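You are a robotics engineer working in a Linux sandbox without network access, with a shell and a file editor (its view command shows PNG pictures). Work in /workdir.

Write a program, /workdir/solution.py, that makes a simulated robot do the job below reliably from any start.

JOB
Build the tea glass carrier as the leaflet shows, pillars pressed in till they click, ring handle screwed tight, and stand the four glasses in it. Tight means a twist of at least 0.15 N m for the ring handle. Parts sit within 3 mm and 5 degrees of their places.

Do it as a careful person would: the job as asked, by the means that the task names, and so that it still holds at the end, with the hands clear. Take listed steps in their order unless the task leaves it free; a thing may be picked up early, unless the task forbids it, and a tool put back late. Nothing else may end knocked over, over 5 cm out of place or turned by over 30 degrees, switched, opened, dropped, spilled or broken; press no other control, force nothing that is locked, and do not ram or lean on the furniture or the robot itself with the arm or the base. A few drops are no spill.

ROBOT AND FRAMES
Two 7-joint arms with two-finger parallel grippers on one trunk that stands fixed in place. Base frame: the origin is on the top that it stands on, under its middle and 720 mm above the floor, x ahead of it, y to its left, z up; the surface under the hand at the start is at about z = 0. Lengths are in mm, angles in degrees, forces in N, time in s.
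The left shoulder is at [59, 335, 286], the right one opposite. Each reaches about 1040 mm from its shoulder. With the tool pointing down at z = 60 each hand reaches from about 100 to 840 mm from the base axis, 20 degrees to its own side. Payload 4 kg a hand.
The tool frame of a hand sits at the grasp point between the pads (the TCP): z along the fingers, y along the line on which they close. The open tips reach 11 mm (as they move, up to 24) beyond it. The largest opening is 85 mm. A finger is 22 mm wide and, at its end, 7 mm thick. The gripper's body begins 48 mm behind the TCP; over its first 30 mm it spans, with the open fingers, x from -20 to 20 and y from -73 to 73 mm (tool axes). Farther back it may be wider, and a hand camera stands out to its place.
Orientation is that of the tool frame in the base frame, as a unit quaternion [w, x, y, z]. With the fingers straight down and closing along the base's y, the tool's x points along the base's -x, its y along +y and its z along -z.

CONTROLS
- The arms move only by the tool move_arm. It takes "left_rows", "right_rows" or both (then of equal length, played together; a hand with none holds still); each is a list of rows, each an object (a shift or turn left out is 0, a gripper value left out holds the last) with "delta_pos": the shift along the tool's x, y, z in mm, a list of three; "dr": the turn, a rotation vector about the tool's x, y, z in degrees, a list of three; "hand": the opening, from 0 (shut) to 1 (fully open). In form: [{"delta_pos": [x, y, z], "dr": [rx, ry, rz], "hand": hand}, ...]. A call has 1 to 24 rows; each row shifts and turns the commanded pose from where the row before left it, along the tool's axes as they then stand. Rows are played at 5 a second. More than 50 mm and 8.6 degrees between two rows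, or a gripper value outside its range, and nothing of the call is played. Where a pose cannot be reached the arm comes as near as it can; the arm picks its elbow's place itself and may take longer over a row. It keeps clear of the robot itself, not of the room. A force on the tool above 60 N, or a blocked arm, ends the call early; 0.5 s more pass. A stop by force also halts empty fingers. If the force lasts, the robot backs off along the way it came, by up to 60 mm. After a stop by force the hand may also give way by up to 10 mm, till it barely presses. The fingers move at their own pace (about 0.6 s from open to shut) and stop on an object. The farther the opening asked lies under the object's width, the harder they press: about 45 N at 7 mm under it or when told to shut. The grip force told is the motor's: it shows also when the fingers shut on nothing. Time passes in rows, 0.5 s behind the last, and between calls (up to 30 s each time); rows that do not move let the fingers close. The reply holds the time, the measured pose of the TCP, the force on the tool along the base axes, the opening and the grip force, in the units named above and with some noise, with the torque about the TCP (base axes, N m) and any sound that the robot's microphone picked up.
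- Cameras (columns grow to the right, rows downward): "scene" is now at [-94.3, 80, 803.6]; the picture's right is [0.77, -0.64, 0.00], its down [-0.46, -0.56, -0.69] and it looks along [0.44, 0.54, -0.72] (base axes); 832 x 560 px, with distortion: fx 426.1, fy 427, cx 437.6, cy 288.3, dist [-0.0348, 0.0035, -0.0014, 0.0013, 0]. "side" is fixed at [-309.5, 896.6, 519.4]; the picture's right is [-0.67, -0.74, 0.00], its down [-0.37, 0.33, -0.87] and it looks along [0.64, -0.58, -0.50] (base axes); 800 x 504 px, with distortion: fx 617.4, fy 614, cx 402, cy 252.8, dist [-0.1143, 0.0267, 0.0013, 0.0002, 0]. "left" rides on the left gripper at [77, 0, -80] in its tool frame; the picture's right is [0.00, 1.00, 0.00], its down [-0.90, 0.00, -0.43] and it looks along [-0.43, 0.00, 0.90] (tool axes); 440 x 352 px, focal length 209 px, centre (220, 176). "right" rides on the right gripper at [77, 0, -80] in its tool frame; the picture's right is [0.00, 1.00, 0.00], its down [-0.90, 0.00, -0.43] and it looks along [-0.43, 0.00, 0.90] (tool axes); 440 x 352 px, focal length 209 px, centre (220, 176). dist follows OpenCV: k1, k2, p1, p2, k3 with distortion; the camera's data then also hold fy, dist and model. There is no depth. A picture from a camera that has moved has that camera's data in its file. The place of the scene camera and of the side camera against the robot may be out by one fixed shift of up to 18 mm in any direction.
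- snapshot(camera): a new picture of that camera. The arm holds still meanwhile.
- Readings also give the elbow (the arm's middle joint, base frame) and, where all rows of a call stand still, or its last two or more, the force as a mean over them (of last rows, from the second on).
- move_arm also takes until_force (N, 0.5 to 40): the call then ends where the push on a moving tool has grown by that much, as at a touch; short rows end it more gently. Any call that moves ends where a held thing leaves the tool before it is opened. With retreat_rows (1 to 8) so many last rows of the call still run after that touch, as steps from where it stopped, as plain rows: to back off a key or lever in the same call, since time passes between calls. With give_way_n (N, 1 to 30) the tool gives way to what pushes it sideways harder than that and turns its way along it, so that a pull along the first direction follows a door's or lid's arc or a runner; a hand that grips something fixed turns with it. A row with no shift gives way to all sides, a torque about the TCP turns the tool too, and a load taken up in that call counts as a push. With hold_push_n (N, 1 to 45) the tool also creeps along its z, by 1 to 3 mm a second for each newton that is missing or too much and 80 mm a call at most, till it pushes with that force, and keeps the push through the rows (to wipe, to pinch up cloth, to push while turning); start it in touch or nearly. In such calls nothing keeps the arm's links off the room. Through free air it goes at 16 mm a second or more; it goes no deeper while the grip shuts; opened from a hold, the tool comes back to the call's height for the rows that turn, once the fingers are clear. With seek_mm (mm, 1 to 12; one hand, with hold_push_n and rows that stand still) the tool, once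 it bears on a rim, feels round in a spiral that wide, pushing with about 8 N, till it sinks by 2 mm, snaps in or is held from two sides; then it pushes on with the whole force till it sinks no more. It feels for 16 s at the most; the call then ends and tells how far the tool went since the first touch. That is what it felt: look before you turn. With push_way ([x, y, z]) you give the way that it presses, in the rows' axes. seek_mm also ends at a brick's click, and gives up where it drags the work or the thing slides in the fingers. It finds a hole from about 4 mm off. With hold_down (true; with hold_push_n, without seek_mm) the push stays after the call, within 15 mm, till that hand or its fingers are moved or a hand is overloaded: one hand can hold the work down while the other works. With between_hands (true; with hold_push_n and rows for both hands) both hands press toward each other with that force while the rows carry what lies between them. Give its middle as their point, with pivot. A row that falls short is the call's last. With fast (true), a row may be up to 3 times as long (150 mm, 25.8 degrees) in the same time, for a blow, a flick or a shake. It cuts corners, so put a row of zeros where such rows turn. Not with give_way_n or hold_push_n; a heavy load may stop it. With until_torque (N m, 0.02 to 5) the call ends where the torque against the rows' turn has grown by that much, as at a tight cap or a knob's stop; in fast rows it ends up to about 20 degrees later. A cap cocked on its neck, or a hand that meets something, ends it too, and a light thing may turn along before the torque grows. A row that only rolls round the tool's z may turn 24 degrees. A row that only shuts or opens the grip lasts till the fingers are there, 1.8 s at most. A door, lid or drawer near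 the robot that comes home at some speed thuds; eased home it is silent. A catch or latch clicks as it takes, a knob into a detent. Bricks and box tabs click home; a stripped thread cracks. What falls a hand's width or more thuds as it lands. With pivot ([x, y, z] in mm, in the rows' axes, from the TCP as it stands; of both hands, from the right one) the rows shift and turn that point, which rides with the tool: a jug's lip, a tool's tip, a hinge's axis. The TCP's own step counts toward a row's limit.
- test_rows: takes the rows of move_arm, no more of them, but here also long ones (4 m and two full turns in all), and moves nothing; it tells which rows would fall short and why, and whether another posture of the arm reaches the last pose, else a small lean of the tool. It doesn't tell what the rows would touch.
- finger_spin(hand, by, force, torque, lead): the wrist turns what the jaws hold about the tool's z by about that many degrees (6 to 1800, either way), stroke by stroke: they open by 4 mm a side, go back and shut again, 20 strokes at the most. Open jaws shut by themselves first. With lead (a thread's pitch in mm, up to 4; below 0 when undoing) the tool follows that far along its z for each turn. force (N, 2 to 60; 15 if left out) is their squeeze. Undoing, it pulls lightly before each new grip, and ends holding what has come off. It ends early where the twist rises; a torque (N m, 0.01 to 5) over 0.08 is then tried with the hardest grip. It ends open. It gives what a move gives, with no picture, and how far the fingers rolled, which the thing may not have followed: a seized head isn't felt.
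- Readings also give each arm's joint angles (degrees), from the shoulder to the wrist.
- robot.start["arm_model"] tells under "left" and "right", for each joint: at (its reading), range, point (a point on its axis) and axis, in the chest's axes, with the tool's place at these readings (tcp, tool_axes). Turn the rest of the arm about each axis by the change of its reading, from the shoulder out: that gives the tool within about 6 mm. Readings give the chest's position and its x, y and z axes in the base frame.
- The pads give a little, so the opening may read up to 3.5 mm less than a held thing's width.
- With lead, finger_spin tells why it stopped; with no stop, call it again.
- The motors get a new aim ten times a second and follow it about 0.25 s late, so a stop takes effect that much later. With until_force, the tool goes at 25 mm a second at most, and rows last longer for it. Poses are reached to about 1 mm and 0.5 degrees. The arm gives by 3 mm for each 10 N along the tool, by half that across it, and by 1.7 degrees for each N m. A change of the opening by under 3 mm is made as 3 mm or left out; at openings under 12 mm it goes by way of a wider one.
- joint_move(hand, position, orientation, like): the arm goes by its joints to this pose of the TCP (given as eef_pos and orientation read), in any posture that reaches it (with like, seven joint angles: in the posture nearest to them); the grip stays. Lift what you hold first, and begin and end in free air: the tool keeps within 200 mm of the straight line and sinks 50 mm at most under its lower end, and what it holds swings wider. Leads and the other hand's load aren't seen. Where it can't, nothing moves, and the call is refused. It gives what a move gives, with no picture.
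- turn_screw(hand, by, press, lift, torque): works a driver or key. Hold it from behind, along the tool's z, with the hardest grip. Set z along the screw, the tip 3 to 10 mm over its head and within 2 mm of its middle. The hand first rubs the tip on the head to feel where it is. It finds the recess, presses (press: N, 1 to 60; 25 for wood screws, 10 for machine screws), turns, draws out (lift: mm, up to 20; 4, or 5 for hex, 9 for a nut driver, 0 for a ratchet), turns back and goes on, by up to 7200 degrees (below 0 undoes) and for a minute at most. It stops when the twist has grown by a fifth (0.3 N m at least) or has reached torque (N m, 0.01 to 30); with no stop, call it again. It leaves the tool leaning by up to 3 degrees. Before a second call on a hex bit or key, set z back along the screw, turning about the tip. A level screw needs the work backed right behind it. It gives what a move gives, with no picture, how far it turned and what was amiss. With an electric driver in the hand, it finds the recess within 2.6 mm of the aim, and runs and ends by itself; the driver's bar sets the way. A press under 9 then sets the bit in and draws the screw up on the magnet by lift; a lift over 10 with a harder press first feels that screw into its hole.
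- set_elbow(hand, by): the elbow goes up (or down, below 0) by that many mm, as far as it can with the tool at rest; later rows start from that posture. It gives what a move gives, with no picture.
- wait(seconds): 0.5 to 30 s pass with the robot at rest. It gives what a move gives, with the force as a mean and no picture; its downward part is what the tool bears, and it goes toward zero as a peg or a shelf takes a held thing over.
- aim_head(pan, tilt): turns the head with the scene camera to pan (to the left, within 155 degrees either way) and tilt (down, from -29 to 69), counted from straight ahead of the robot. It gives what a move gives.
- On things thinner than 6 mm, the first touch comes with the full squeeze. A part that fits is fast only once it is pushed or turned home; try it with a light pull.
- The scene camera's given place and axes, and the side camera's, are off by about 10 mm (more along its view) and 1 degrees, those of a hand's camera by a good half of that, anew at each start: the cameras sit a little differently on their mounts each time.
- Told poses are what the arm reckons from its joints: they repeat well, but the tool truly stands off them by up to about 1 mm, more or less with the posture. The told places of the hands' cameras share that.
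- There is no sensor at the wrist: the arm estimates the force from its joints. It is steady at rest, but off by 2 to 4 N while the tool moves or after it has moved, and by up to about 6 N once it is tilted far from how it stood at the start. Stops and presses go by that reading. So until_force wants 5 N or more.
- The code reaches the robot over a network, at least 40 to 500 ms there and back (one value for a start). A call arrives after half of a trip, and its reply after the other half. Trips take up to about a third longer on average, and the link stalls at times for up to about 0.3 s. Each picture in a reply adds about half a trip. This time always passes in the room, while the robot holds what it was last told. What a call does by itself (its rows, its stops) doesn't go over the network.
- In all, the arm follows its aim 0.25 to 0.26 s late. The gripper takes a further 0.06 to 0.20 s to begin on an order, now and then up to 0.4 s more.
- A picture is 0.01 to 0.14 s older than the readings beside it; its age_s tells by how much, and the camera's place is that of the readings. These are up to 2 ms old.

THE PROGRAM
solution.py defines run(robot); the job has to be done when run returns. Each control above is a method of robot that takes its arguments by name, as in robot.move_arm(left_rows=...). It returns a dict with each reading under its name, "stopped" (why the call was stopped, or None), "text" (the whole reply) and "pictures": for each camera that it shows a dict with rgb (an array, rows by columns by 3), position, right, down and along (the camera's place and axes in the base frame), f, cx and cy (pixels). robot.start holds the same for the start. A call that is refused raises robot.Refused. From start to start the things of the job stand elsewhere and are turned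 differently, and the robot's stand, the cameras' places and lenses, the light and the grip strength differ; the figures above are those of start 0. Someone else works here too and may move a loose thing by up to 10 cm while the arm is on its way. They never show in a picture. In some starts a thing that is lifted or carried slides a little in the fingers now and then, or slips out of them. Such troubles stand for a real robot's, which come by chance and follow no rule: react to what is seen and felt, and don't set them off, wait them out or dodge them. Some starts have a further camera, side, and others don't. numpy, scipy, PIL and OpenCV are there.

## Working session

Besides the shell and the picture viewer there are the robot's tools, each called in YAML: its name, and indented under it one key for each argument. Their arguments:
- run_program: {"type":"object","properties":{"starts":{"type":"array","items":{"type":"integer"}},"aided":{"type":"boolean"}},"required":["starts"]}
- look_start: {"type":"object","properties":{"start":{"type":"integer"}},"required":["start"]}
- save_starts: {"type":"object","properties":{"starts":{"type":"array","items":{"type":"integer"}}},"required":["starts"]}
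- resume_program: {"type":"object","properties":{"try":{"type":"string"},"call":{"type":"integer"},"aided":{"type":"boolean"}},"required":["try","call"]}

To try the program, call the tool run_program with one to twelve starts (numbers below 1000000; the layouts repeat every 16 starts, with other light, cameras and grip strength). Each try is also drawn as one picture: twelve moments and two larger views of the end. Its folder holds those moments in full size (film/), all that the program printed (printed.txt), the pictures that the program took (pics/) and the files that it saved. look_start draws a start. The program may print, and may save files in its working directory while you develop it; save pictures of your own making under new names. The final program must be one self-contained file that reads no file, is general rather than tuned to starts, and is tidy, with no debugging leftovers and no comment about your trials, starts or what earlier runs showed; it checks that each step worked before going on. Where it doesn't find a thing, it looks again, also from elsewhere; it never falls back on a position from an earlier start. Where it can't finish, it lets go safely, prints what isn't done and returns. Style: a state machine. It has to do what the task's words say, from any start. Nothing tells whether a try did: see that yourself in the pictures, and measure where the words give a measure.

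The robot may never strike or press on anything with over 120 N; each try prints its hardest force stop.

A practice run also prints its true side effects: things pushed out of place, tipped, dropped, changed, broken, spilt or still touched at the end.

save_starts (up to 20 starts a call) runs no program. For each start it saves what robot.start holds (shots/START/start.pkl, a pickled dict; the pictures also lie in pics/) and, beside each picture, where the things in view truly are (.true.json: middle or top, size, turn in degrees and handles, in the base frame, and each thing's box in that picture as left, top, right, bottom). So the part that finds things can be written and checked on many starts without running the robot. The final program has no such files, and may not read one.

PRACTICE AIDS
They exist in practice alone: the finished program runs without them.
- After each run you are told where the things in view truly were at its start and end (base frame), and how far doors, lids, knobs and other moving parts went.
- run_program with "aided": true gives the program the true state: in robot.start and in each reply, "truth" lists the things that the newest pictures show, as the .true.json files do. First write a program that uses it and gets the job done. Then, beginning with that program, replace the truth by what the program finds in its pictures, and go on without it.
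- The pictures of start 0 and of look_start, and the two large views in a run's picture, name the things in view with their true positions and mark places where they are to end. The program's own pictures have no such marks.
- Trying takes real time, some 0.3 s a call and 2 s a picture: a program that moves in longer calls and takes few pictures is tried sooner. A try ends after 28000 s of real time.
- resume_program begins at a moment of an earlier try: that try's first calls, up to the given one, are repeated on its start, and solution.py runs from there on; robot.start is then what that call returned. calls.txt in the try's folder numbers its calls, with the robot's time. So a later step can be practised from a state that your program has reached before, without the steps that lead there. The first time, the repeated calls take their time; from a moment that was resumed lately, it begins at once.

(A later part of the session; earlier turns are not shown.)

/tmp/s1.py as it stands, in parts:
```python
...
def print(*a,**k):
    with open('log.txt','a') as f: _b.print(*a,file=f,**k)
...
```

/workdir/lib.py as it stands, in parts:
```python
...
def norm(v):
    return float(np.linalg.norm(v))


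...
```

```bash
cd /workdir && ls runs/056_start693427/pics | grep png | tr '\n' ' ' | cut -c1-3000; echo; grep -n snapshot runs/056_start693427/calls.txt | awk -F: '{print NR": "$2}' | sed -n 60,100p; sed -n 1860,2127p solution.py
```

```text
000_left.png 000_right.png 000_scene.png 000_side.png 006_left.png 010_left.png 013_left.png 015_left.png 018_left.png 020_left.png 023_left.png 028_left.png 032_left.png 036_left.png 040_left.png 046_left.png 054_left.png 058_left.png 062_left.png 067_left.png 070_left.png 074_left.png 079_left.png 082_left.png 087_left.png 090_left.png 096_left.png 100_left.png 105_left.png 107_left.png 122_left.png 124_left.png 139_left.png 143_left.png 147_left.png 149_left.png 160_left.png 162_left.png 177_left.png 181_left.png 184_left.png 186_left.png 200_left.png 202_left.png 216_left.png 219_left.png 222_left.png 224_left.png 239_left.png 241_left.png 256_left.png 259_left.png 262_left.png 264_left.png 278_left.png 280_left.png 293_left.png 296_left.png 301_left.png 306_left.png 312_left.png 314_left.png 330_left.png 339_left.png 342_left.png 345_left.png 358_left.png 360_left.png 384_left.png 388_left.png 390_left.png 413_left.png 417_left.png 419_left.png 442_left.png 446_left.png 455_left.png 458_left.png 460_left.png 471_left.png 474_left.png 487_left.png 491_left.png 494_left.png 498_left.png 501_left.png 504_left.png 508_left.png 510_left.png 519_left.png 529_left.png 532_left.png 536_left.png 539_left.png 541_left.png 556_left.png 565_left.png 569_left.png 571_left.png 585_left.png 587_left.png 599_left.png 608_left.png 618_left.png 629_left.png 638_left.png 649_left.png 658_left.png 669_left.png 682_left.png 685_left.png 688_left.png 692_left.png 697_left.png 701_left.png 703_left.png 717_left.png 719_left.png 735_left.png 740_left.png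 744_left.png 746_left.png 759_left.png 761_left.png 777_left.png 781_left.png 786_left.png 789_left.png 803_left.png 805_left.png 821_left.png 824_left.png 827_left.png 830_left.png 836_left.png 838_left.png 852_left.png 854_left.png 863_left.png 867_left.png 869_left.png 882_left.png 884_left.png 886_left.png 902_left.png 906_left.png 909_left.png 912_left.png 916_left.png 919_left.png 940_left.png 944_left.png 947_left.png 950_left.png 954_left.png 957_left.png 

60: 302 415.2 s snapshot
61: 305 417.9 s snapshot
62: 307 420.1 s snapshot
63: 320 437.2 s snapshot
64: 322 439.5 s snapshot
65: 344 467.8 s snapshot
66: 348 470.3 s snapshot
67: 350 472.5 s snapshot
68: 372 501.9 s snapshot
69: 376 505.2 s snapshot
70: 378 507.4 s snapshot
71: 400 536.9 s snapshot
72: 404 542.2 s snapshot
73: 412 552.3 s snapshot
74: 415 555.7 s snapshot
75: 417 557.8 s snapshot
76: 428 572.5 s snapshot
77: 430 574.8 s snapshot
78: 443 592.9 s snapshot
79: 447 598.2 s snapshot
80: 450 602.3 s snapshot
81: 453 605.6 s snapshot
82: 456 608.6 s snapshot
83: 459 611.6 s snapshot
84: 463 616.5 s snapshot
85: 465 618.6 s snapshot
86: 474 630.9 s snapshot
87: 483 641.4 s snapshot
88: 486 644.6 s snapshot
89: 490 648.8 s snapshot
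90: 493 652.6 s snapshot
91: 495 654.8 s snapshot
92: 509 674.1 s snapshot
93: 518 686.1 s snapshot
94: 522 691.9 s snapshot
95: 524 694.1 s snapshot
96: 537 715.0 s snapshot
97: 539 717.2 s snapshot
98: 551 740.5 s snapshot
99: 559 759.0 s snapshot
100: 569 779.7 s snapshot

    def look_at_carrier(self):
        """Finds the carrier again, looks at it from all round, and strikes off what is not in it."""
        scene = self.scene
        self.views = [self.overview()]
        board = fit_pose(self.views, BOARD, spot(self.views[0], BOARD, BOARD_HEIGHT)[1], LEVEL, (8, 5, 3, 2))
        if board.support > 0.4:
            scene.board = board.pose
        scene.locate_base(self.views[0])
        close = self.hand.look_at(scene.base.p + 50 * UP, 260, 4)
        if not scene.refit_base(close) and not any(scene.locate_base(view) for view in close):
            raise Setback("the carrier is not in sight")
        self.views += close
        scene.review(close)

    def survey(self):
        """Looks over the whole board and finds all the loose parts anew."""
        scene, hand = self.scene, self.hand
        if not self.views:
            self.look_at_carrier()
        if self.steps_left() and (part := self.part_in_seat()):
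            self.target = part
            return {PILLAR: self.press, HANDLE: self.tighten}.get(part.shape, self.check)
        for corner in SURVEY:
            self.views += hand.look_at(scene.board([*corner, 25]), 310, 2)
        scene.loose = []
        scene.search(self.views)
        if any(scene.missing(shape) for shape in STEPS):
            for corner in WIDER_SURVEY:
                self.views += hand.look_at(scene.board([*corner, 25]), 240 + 10 * self.setbacks, 2, self.views)
            scene.search(self.views)
        if doubtful := [t for t in scene.loose if t.shape in self.steps_left()[:1] and t.score < SURE_SCORE + 0.07]:
            for thing in doubtful:
                self.views += hand.look_at(thing.pose.p, 200, 3)
            scene.loose = [t for t in scene.loose if t not in doubtful]
            scene.search(self.views)
        return self.choose

    def part_in_seat(self):
        """The part that is next, if it already sits in one of its seats."""
        shape = self.steps_left()[0]
        seats = self.scene.seats(shape, 15 if shape is HANDLE else 360)
        for group in [seats] if shape is HANDLE else ([seat] for seat in seats):
            if part := self.scene.seated(self.views, shape, group, 7.0 if shape is HANDLE else 3.0):
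                return part
        return None

    # ----- moving parts

    def choose(self):
        self.views = []
        if not self.steps_left():
            return self.inspect
        shape = self.steps_left()[0]
        things = [t for t in self.scene.loose if t.shape is shape]
        if not things:
            if shape is PILLAR and self.setbacks > 1 and not self.scene.saucer.moves:
                self.target = None
                return self.shift_saucer
            raise Setback(f"no {shape.name} is in sight")
        things.sort(key=lambda t: (t.score < SURE_SCORE, not t.upright, -t.score))
        first = self.setbacks // 2 % len(things)
        self.target = next((t for t in things[first:-1] if plan(self.hand.space(), t)), things[-1])
        return self.fetch

    def fetch(self):
        hand, thing = self.hand, self.target
        views = hand.look_at(thing.pose.p, 200, 1 if thing.pose.tilt < 1 else 3)
        hand.refit(thing, views)
        if self.scene.at_saucer(thing) and not self.scene.saucer.moves:
            return self.shift_saucer
        if self.scene.in_groove(thing):
            return self.clear_groove
        due = thing.shape is self.steps_left()[0]
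        if not (found := plan(hand.space(), thing, due)):
            if due and (other := self.scene.neighbour(thing)):
                self.target = other
                return self.fetch
            raise Setback(f"the hand finds no way to the {thing.shape.name}")
        grasp, self.kind = found
        hand.pick(thing, grasp, views)
        return self.mount if self.kind is Kind.MOUNT else self.put_down

    def shift_saucer(self):
        """Draws the saucer a little way off the part that has rolled against it, or that its rim may hide."""
        hand, scene, saucer = self.hand, self.scene, self.scene.saucer
        scene.refit_saucer(hand.look_at(saucer.pose.p, 240, 2))
        part = self.target.pose.p if self.target else scene.board([*RACK[0], 0])
        shift = 30 * unit((saucer.pose.p - part) * [1, 1, 0])
        saucer.moves += 1
        hand.drag(saucer.pose.at_height(0).p, shift)
        saucer.pose = saucer.pose.shifted(shift)
        scene.refit_saucer(hand.look_at(saucer.pose.p, 240, 2))
        return self.fetch if self.target else self.survey

    def clear_groove(self):
        """Pushes a pillar lengthwise out of the groove till it is just short of the base, and then aside."""
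        board, pillar = self.scene.board, self.target
        behind, halt = board.inverse()(pillar.pose.p)[0] - PILLAR.half - 19, GROOVE_END - 11
        if behind < halt - 10:
            self.hand.shove(board([behind, GROOVE_Y, 8.5]), board([halt, GROOVE_Y, 8.5]))
        self.hand.shove(board([CROSSING_X, GROOVE_Y + 30, 7]), board([CROSSING_X, GROOVE_Y - 30, 7]))
        raise Setback("a pillar had to be pushed out of the groove")

    def goal(self):
        hand = self.hand
        return Errand(hand.space(), self.target, self.kind).reachable_goal(hand.held.pose, hand.grasp.opening)

    def put_down(self):
        """Puts the held part down on a free spot, or else back where it was."""
        thing = self.target
        pose = self.goal() or thing.pose
        self.hand.set_down(pose)
        thing.pose, thing.moves = pose, thing.moves + 1
        self.scene.loose.append(thing)
        return self.fetch if thing.shape is self.steps_left()[0] else self.choose

    def mount(self):
        hand, shape, clicks = self.hand, self.hand.held.shape, self.arm.clicks
        if not (goal := self.goal()):
            raise Setback(f"the hand finds no way to put the {shape.name} in")
        seat = self.scene.base.inverse() * goal
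        hand.insert(seat)
        self.target = Thing(shape, seat)
        if shape is HANDLE:
            return self.start_thread
        clicked = shape is not PILLAR or hand.press((8, 6), clicks)
        hand.let_go()
        hand.withdraw()
        return self.check if clicked else self.press

    def press(self):
        """Presses a pillar home by its shoulder, with the fingers shut round its upper pin."""
        hand, arm, scene = self.hand, self.arm, self.scene
        space = hand.space()
        tools = [Pose(scene.base(self.target.pose([0, 0, 22 + fingertip(6)])), tool_orientation(yaw))
                 for yaw in range(0, 360, 15)]
        tool = min(tools, key=lambda tool: space.cost(tool, 20) + space.effort(tool))
        hand.travel(tool.raised(50), 20)
        arm.move(tool.raised(12))
        arm.settle(tool.raised(12))
        arm.move(tool.raised(3), step=3, until_force=7)
        arm.grip(5)
        hand.press((10, 6, 4), arm.clicks)
        high = arm.pose.p[2] - tool.p[2]
        arm.release(24)
        hand.withdraw()
        if high > 1.5:
            raise Setback("the pillar does not go home")
        return self.check

    def start_thread(self):
        """Gives the ring handle, still held by its hub, its first turn on the rod."""
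        hand, arm = self.hand, self.arm
        hand.twist(np.clip(90 - arm.roll(arm.pose), 90, 210), 6)
        self.target.pose.R = spin((arm.pose * hand.held.pose).yaw - self.scene.base.yaw)
        self.strokes = 0
        hand.let_go(64)
        return self.tighten

    def tighten(self):
        """Gives the ring handle up to half a turn, holding the ring by its flat sides."""
        hand, arm, scene, ring = self.hand, self.arm, self.scene, self.target

        def tool():
            middle = scene.base * ring.pose.raised(max(0.0, 4 - 0.6 * self.strokes))
            poses = [Pose(middle([0, 0, 13]), tool_orientation(middle.yaw + turn)) for turn in (90, 270)]
            return min(poses, key=lambda pose: abs(arm.roll(pose) + 45))

        if norm((arm.aim.p - tool().p)[:2]) > 6 or arm.flipped:
            hand.travel(tool().raised(60), 64)
        else:
            arm.move(arm.aim.at_height(tool().p[2]), step=10)
        arm.move(tool(), step=12, turn=22, opening=64)
        arm.raise_elbow()
        if not scene.refit_base([self.camera.look().past([scene.base(ring.points)])]):
            raise Setback("the carrier is not where it was")
        arm.settle(tool())
        if not 3 < arm.grip(0) < 11 or self.strokes > 20:
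            arm.release(64)
            raise Setback("the ring handle does not sit on its thread")
        before = arm.pose
        tight = hand.twist(90 - arm.roll(before), HOLD_DOWN)
        ring.pose.R = spin(ring.pose.yaw + arm.pose.yaw - before.yaw)
        self.strokes += 1
        arm.release(64)
        if not tight:
            return self.tighten
        hand.withdraw()
        return self.check

    # ----- checking

    def check(self):
        """Makes sure by sight that the part just put in sits in its place."""
        scene, part = self.scene, self.target
        middle = scene.base(part.pose.p)
        scene.mounted.append(part)
        views = self.hand.look_at(middle + 10 * UP, 200, 1 + min(self.setbacks, 2))
        if not scene.refit_base(views) or not scene.seated(views, part.shape, [part.pose]):
            scene.mounted.remove(part)
            raise Setback(f"the {part.shape.name} does not show in its place")
        self.setbacks = self.hand.variety = 0
        return self.gauge if part.shape is HANDLE else self.survey if self.views else self.choose

    def gauge(self):
        """Looks at the base through the clamped plate, so that the glasses will stand true to their seats."""
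        views = self.hand.look_at(self.scene.base.p + 30 * UP, 220, 3)
        if not self.scene.refit_base(views):
            raise Setback("the carrier is not where it was")
        self.scene.refit_plate(views)
        return self.survey if self.views else self.choose

    def inspect(self):
        self.look_at_carrier()
        if self.steps_left():
            raise Setback(f"the {self.steps_left()[0].name} is not in its place")
        self.target = max(self.scene.glasses, key=lambda glass: norm(off_seat(glass)))
        return self.centre if norm(off_seat(self.target)) > WELL_CENTRED and self.nudges < 8 else self.finish

    def centre(self):
        """Sets a glass, within the play that its hole leaves it, on the middle of its seat."""
        scene, glass, error = self.scene, self.target, off_seat(self.target)
        scene.mounted.remove(glass)
        self.views, self.nudges = [], self.nudges + 1
        self.target, self.kind = Thing(GLASS, scene.base * glass.pose), Kind.MOUNT
        self.hand.nudge(self.target, -scene.base.R @ error)
        self.target = Thing(GLASS, glass.pose.shifted(-error))
        return self.check

    def recover(self):
        """Tries again with what the hand still holds; else frees the hand and looks at everything anew."""
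        hand, arm = self.hand, self.arm
        self.views = []
        arm.play([{}] * 4)
        arm.aim = arm.pose
        if not hand:
            return self.find_board
        hand.variety = min(4.0, 0.8 * (self.setbacks - 1))
        if not hand.holds():
            hand.let_go(max(arm.opening, hand.grasp.opening if hand.grasp else 0))
            hand.withdraw()
            return self.survey
        arm.rise(min(arm.aim.p[2] + 40, 280), step=10)
        view, beyond = hand.look()
        hand.refit_held(view)
        if self.kind is Kind.MOUNT and self.scene.locate_base(beyond) and self.setbacks % 3 and self.goal():
            return self.mount
        self.kind = Kind.LAY if hand.held.shape is PILLAR or self.kind is Kind.LAY else Kind.STAND
        return self.put_down

    def finish(self):
        """Sets down what the hand may still hold, and takes the hand clear."""
        hand, arm = self.hand, self.arm
        arm.aim = arm.pose
        if hand and hand.holds():
            self.kind = Kind.LAY if hand.held.shape is PILLAR else Kind.STAND
            try:
                self.put_down()
            except (Setback, self.robot.Refused):
                arm.move(arm.aim.at_height(0), step=5, until_force=7)
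        arm.release(max(arm.opening, hand.grasp.opening if hand and hand.grasp else 0))
        arm.rise(320)
        return None


def run(robot):
    Job(robot).run()
```

```bash
cd /workdir && python3 - <<'E'
import cv2,numpy as np
ns=[301,306,312,314,330,339,342,345,358,360,384,446,455,458,460,471,474,487,510,519,529,539,541,556]
ims=[]
for n in ns:
    i=cv2.imread(f'runs/056_start693427/pics/{n:03d}_left.png');cv2.putText(i,str(n),(4,18),0,.6,(0,255,255),2);ims.append(i)
M=np.vstack([np.hstack(ims[r*4:r*4+4]) for r in range(6)])
cv2.imwrite('v/s693427_a.png',M[:3*352]);cv2.imwrite('v/s693427_b.png',M[3*352:])
E
python3 - <<'E'
import numpy as np
D={471201:((431,225,-90),[(390,184),(471,184),(391,266),(471,265)]),
582314:((432,225,-89),[(395,184),(473,265),(392,264),(473,185)]),
693427:((431,173,-89),[(472,132),(470,213),(390,211),(391,133)]),
704540:((432,225,-87),[(394,183),(475,187),(470,266),(389,263)]),
815653:((433,223,-89),[(394,182),(473,264),(394,263),(475,184)]),
926766:((432,224,-90),[(472,265),(393,264),(393,184),(473,185)]),
137879:((429,225,-90),[(389,185),(469,184),(389,265),(468,266)]),
248992:((433,426,-89),[(472,466),(473,386),(391,464),(394,385)]),
359105:((430,225,-89),[(469,266),(472,186),(388,265),(391,185)]),
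460218:((428,225,-88),[(467,186),(389,182),(387,264),(467,265)])}
for s,((x,y,a),G) in D.items():
    a=np.radians(a);R=np.array([[np.cos(a),-np.sin(a)],[np.sin(a),np.cos(a)]])
    S=np.array([[40,40],[40,-40],[-40,40],[-40,-40]])@R.T+[x,y]
    print(s,[round(float(np.linalg.norm(S-g,axis=1).min()),1) for g in G])
E
```

```text
471201 [1.4, 1.0, 1.0, 0.0]
582314 [2.3, 1.8, 0.8, 0.8]
693427 [1.7, 0.8, 1.3, 1.0]
704540 [0.2, 1.0, 1.0, 1.0]
815653 [0.4, 0.8, 1.8, 1.3]
926766 [1.0, 1.0, 1.0, 1.4]
137879 [0.0, 1.0, 0.0, 1.4]
248992 [0.8, 1.0, 1.8, 0.4]
359105 [0.4, 1.3, 1.5, 0.8]
460218 [2.4, 1.7, 0.6, 1.4]
```

View /workdir/v/s693427_a.png

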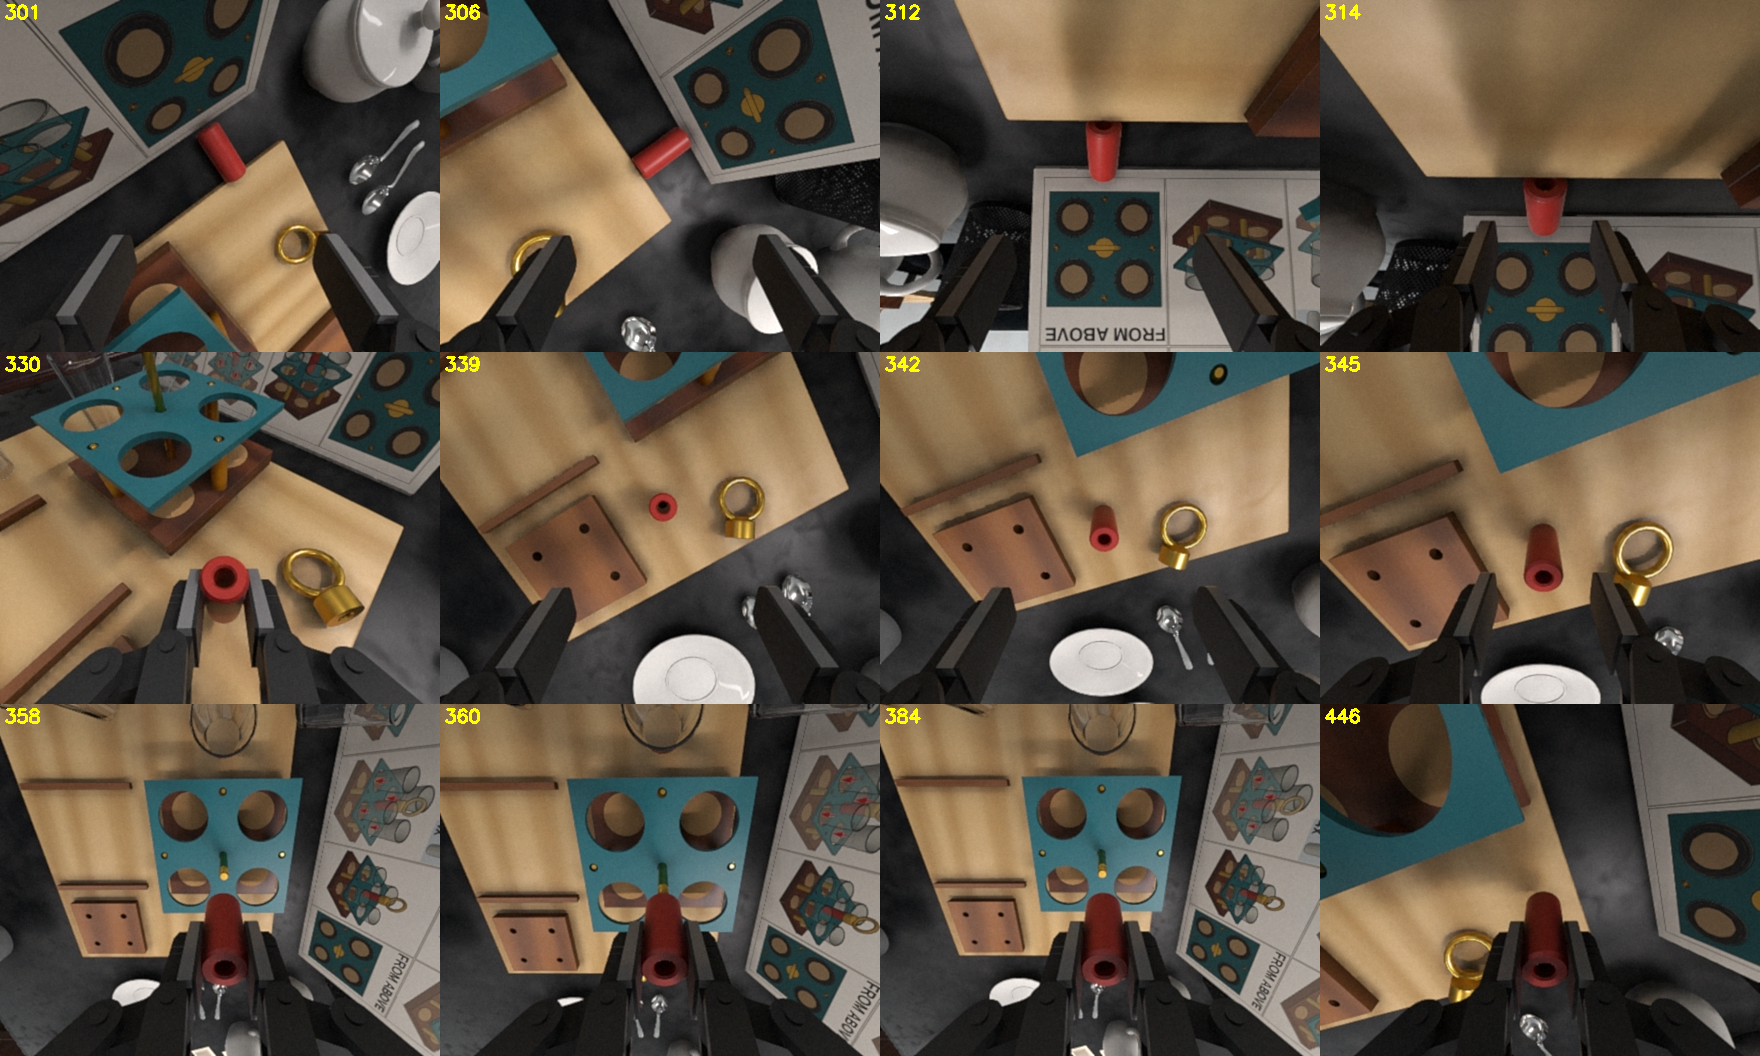

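View /workdir/v/s693427_b.png

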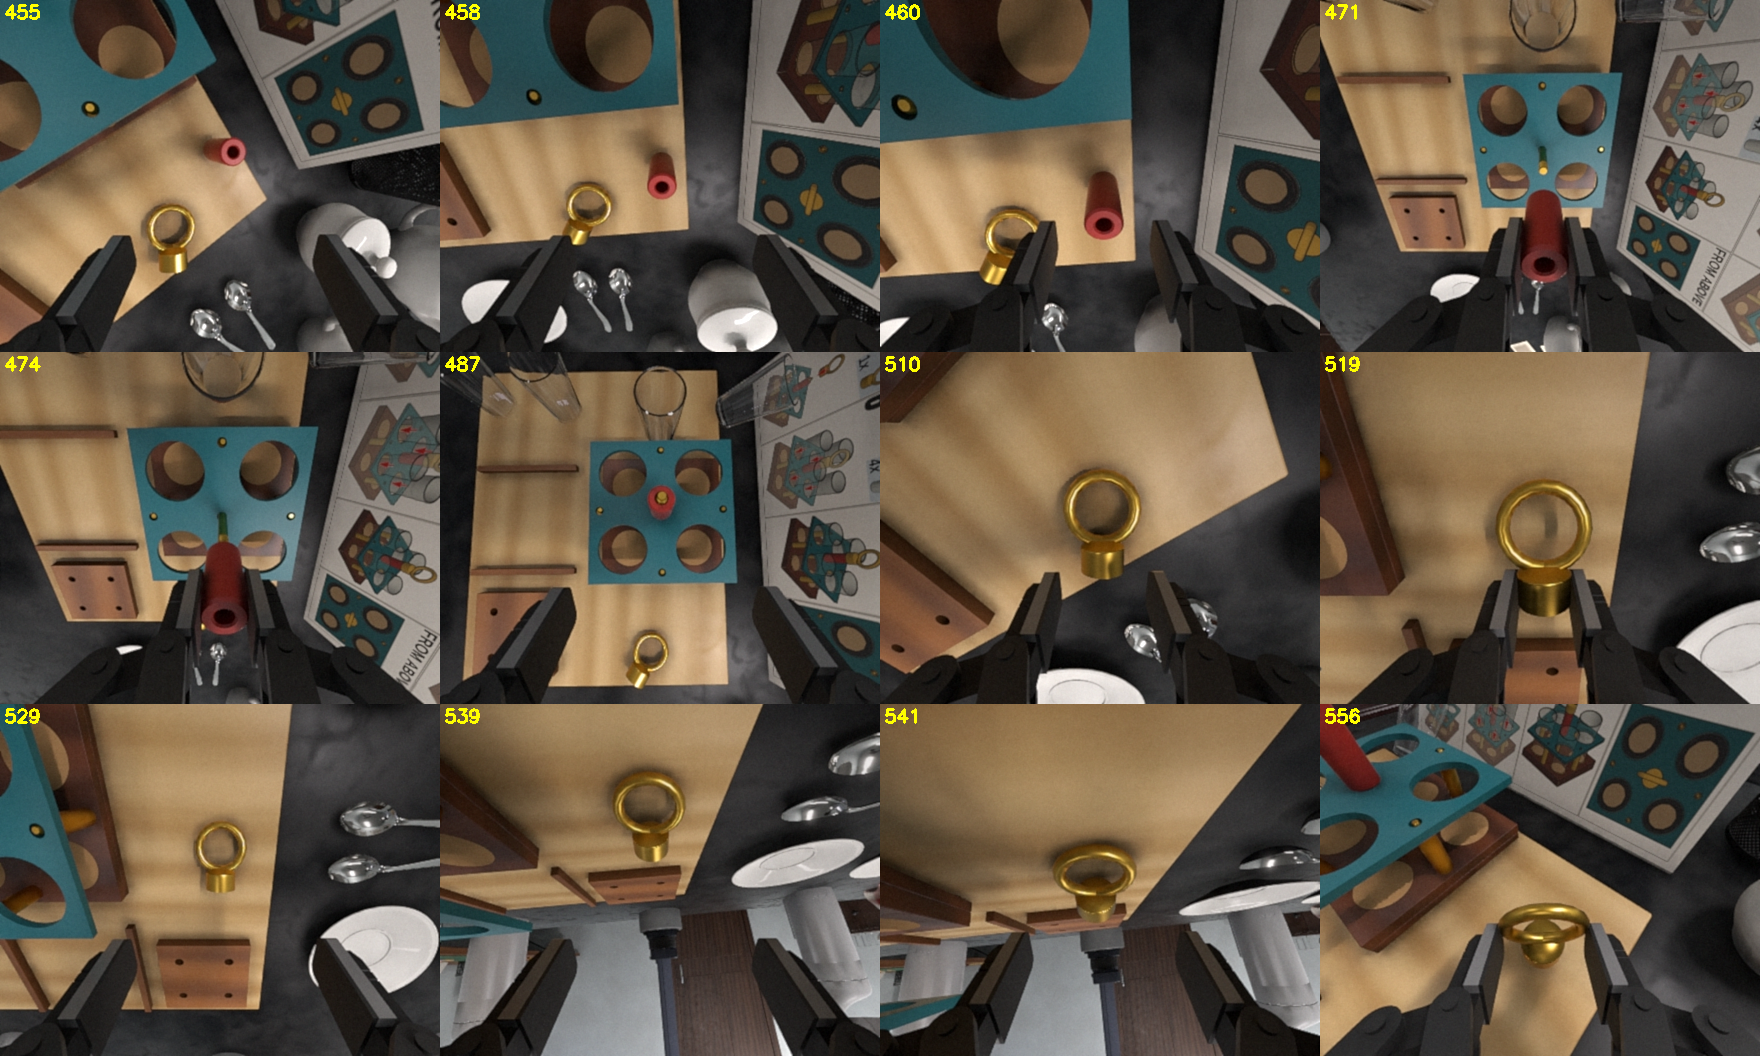

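View /workdir/runs/056_start460218/film.png

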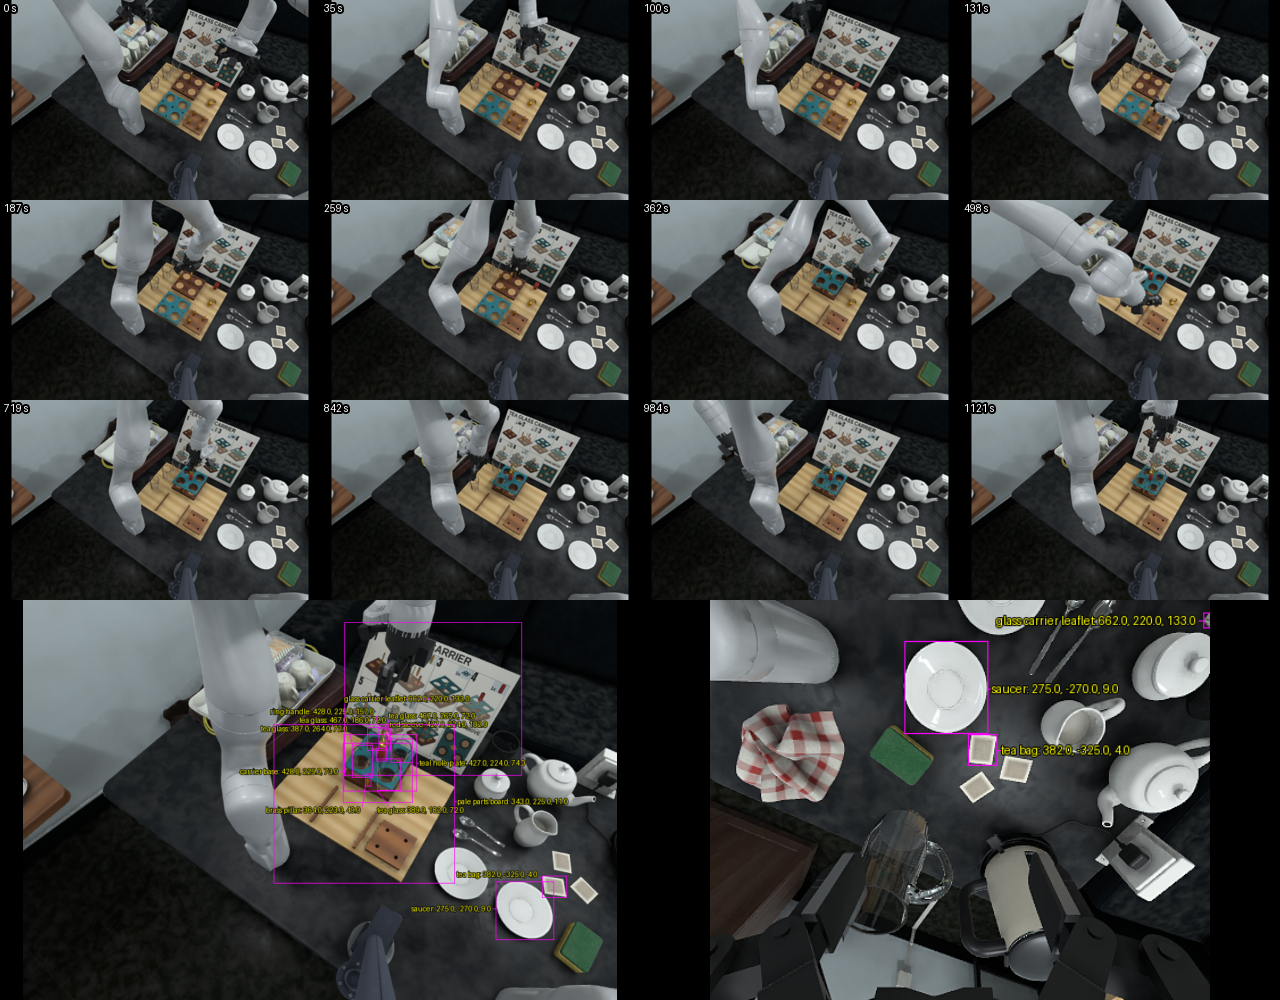

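View /workdir/runs/056_start248992/film.png

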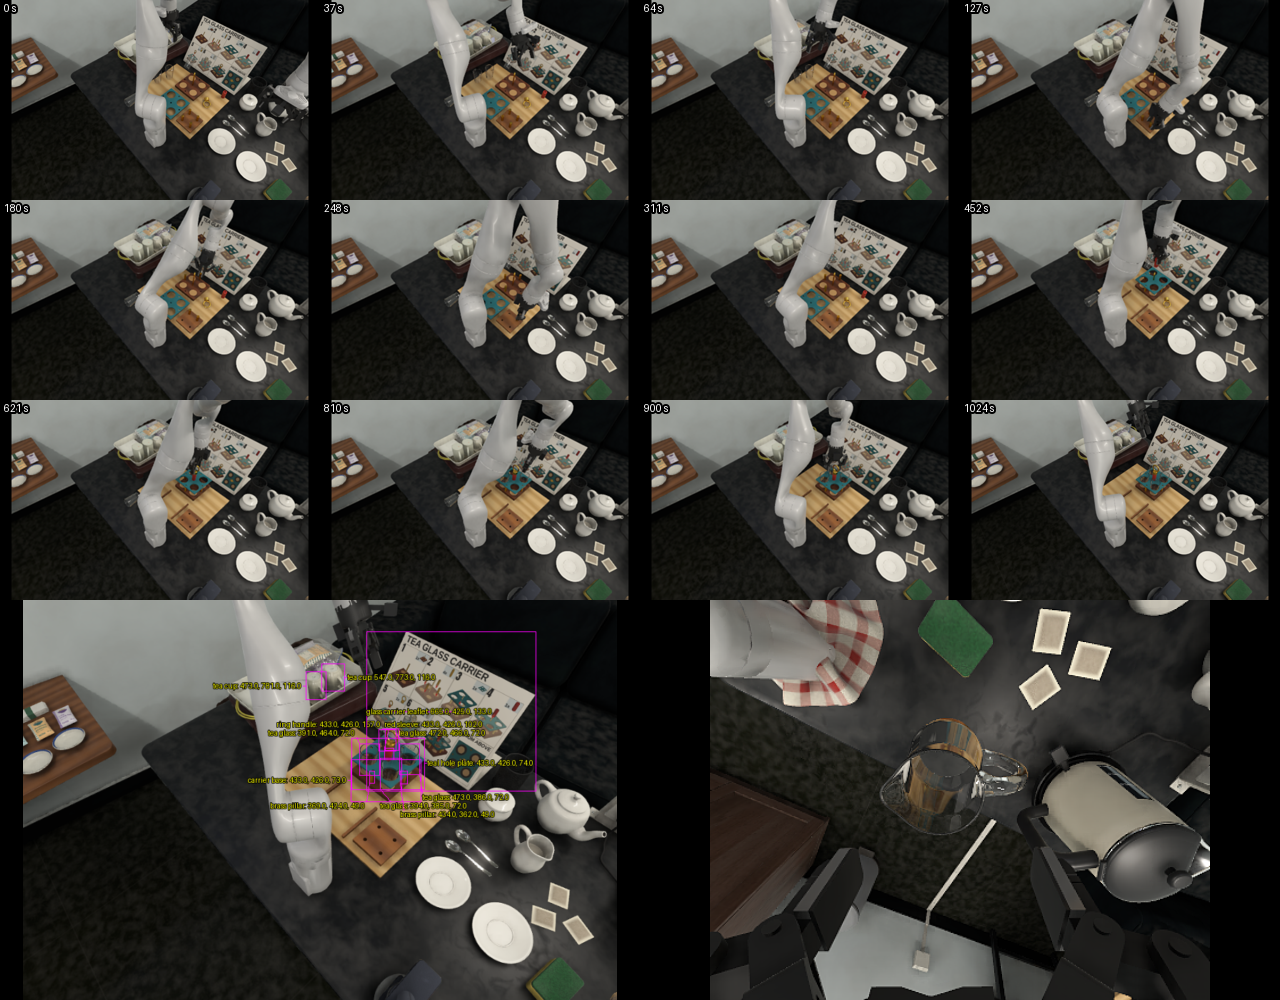

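```bash
cd /workdir && cmp solution.py runs/056_start460218/solution.py && echo same && for d in runs/052_* runs/053_* runs/054_* runs/056_*; do cmp -s solution.py $d/solution.py || echo DIFF $d; done; ls -d runs/052_* runs/053_* runs/054_* runs/056_* | wc -l; grep -h "" runs/05[2346]_*/printed.txt | sed 's/row [0-9]*/row N/' | cut -c1-110 | sort | uniq -c; echo; grep -l "Setback" runs/05[2346]_*/printed.txt | wc -l; grep -H Setback runs/05[2346]_*/printed.txt | cut -c1-150
```

```text
same
46
      5 Setback: the glass is not where it was.
      9 Setback: the move was stopped (stopped in row N (left hand): the held thing left the tool; the commanded pose 
      3 Setback: the sleeve does not go in.
     46 The carrier is built and the four glasses stand in it.

15
runs/052_start9002/printed.txt:Setback: the move was stopped (stopped in row 8 (left hand): the held thing left the tool; the commanded pose is now th
runs/052_start9005/printed.txt:Setback: the move was stopped (stopped in row 5 (left hand): the held thing left the tool; the commanded pose is now th
runs/052_start9008/printed.txt:Setback: the move was stopped (stopped in row 5 (left hand): the held thing left the tool; the commanded pose is now th
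runs/052_start9011/printed.txt:Setback: the glass is not where it was.
runs/053_start9019/printed.txt:Setback: the move was stopped (stopped in row 4 (left hand): the held thing left the tool; the commanded pose is now th
runs/053_start9027/printed.txt:Setback: the move was stopped (stopped in row 3 (left hand): the held thing left the tool; the commanded pose is now th
runs/054_start135796/printed.txt:Setback: the move was stopped (stopped in row 2 (left hand): the held thing left the tool; the commanded pose is now 
runs/054_start340010/printed.txt:Setback: the glass is not where it was.
runs/054_start670015/printed.txt:Setback: the move was stopped (stopped in row 5 (left hand): the held thing left the tool; the commanded pose is now 
runs/054_start890006/printed.txt:Setback: the glass is not where it was.
runs/056_start248992/printed.txt:Setback: the move was stopped (stopped in row 4 (left hand): the held thing left the tool; the commanded pose is now 
runs/056_start359105/printed.txt:Setback: the glass is not where it was.
runs/056_start460218/printed.txt:Setback: the move was stopped (stopped in row 5 (left hand): the held thing left the tool; the commanded pose is now 
runs/056_start582314/printed.txt:Setback: the glass is not where it was.
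runs/056_start693427/printed.txt:Setback: the sleeve does not go in.
runs/056_start693427/printed.txt:Setback: the sleeve does not go in.
runs/056_start693427/printed.txt:Setback: the sleeve does not go in.
```

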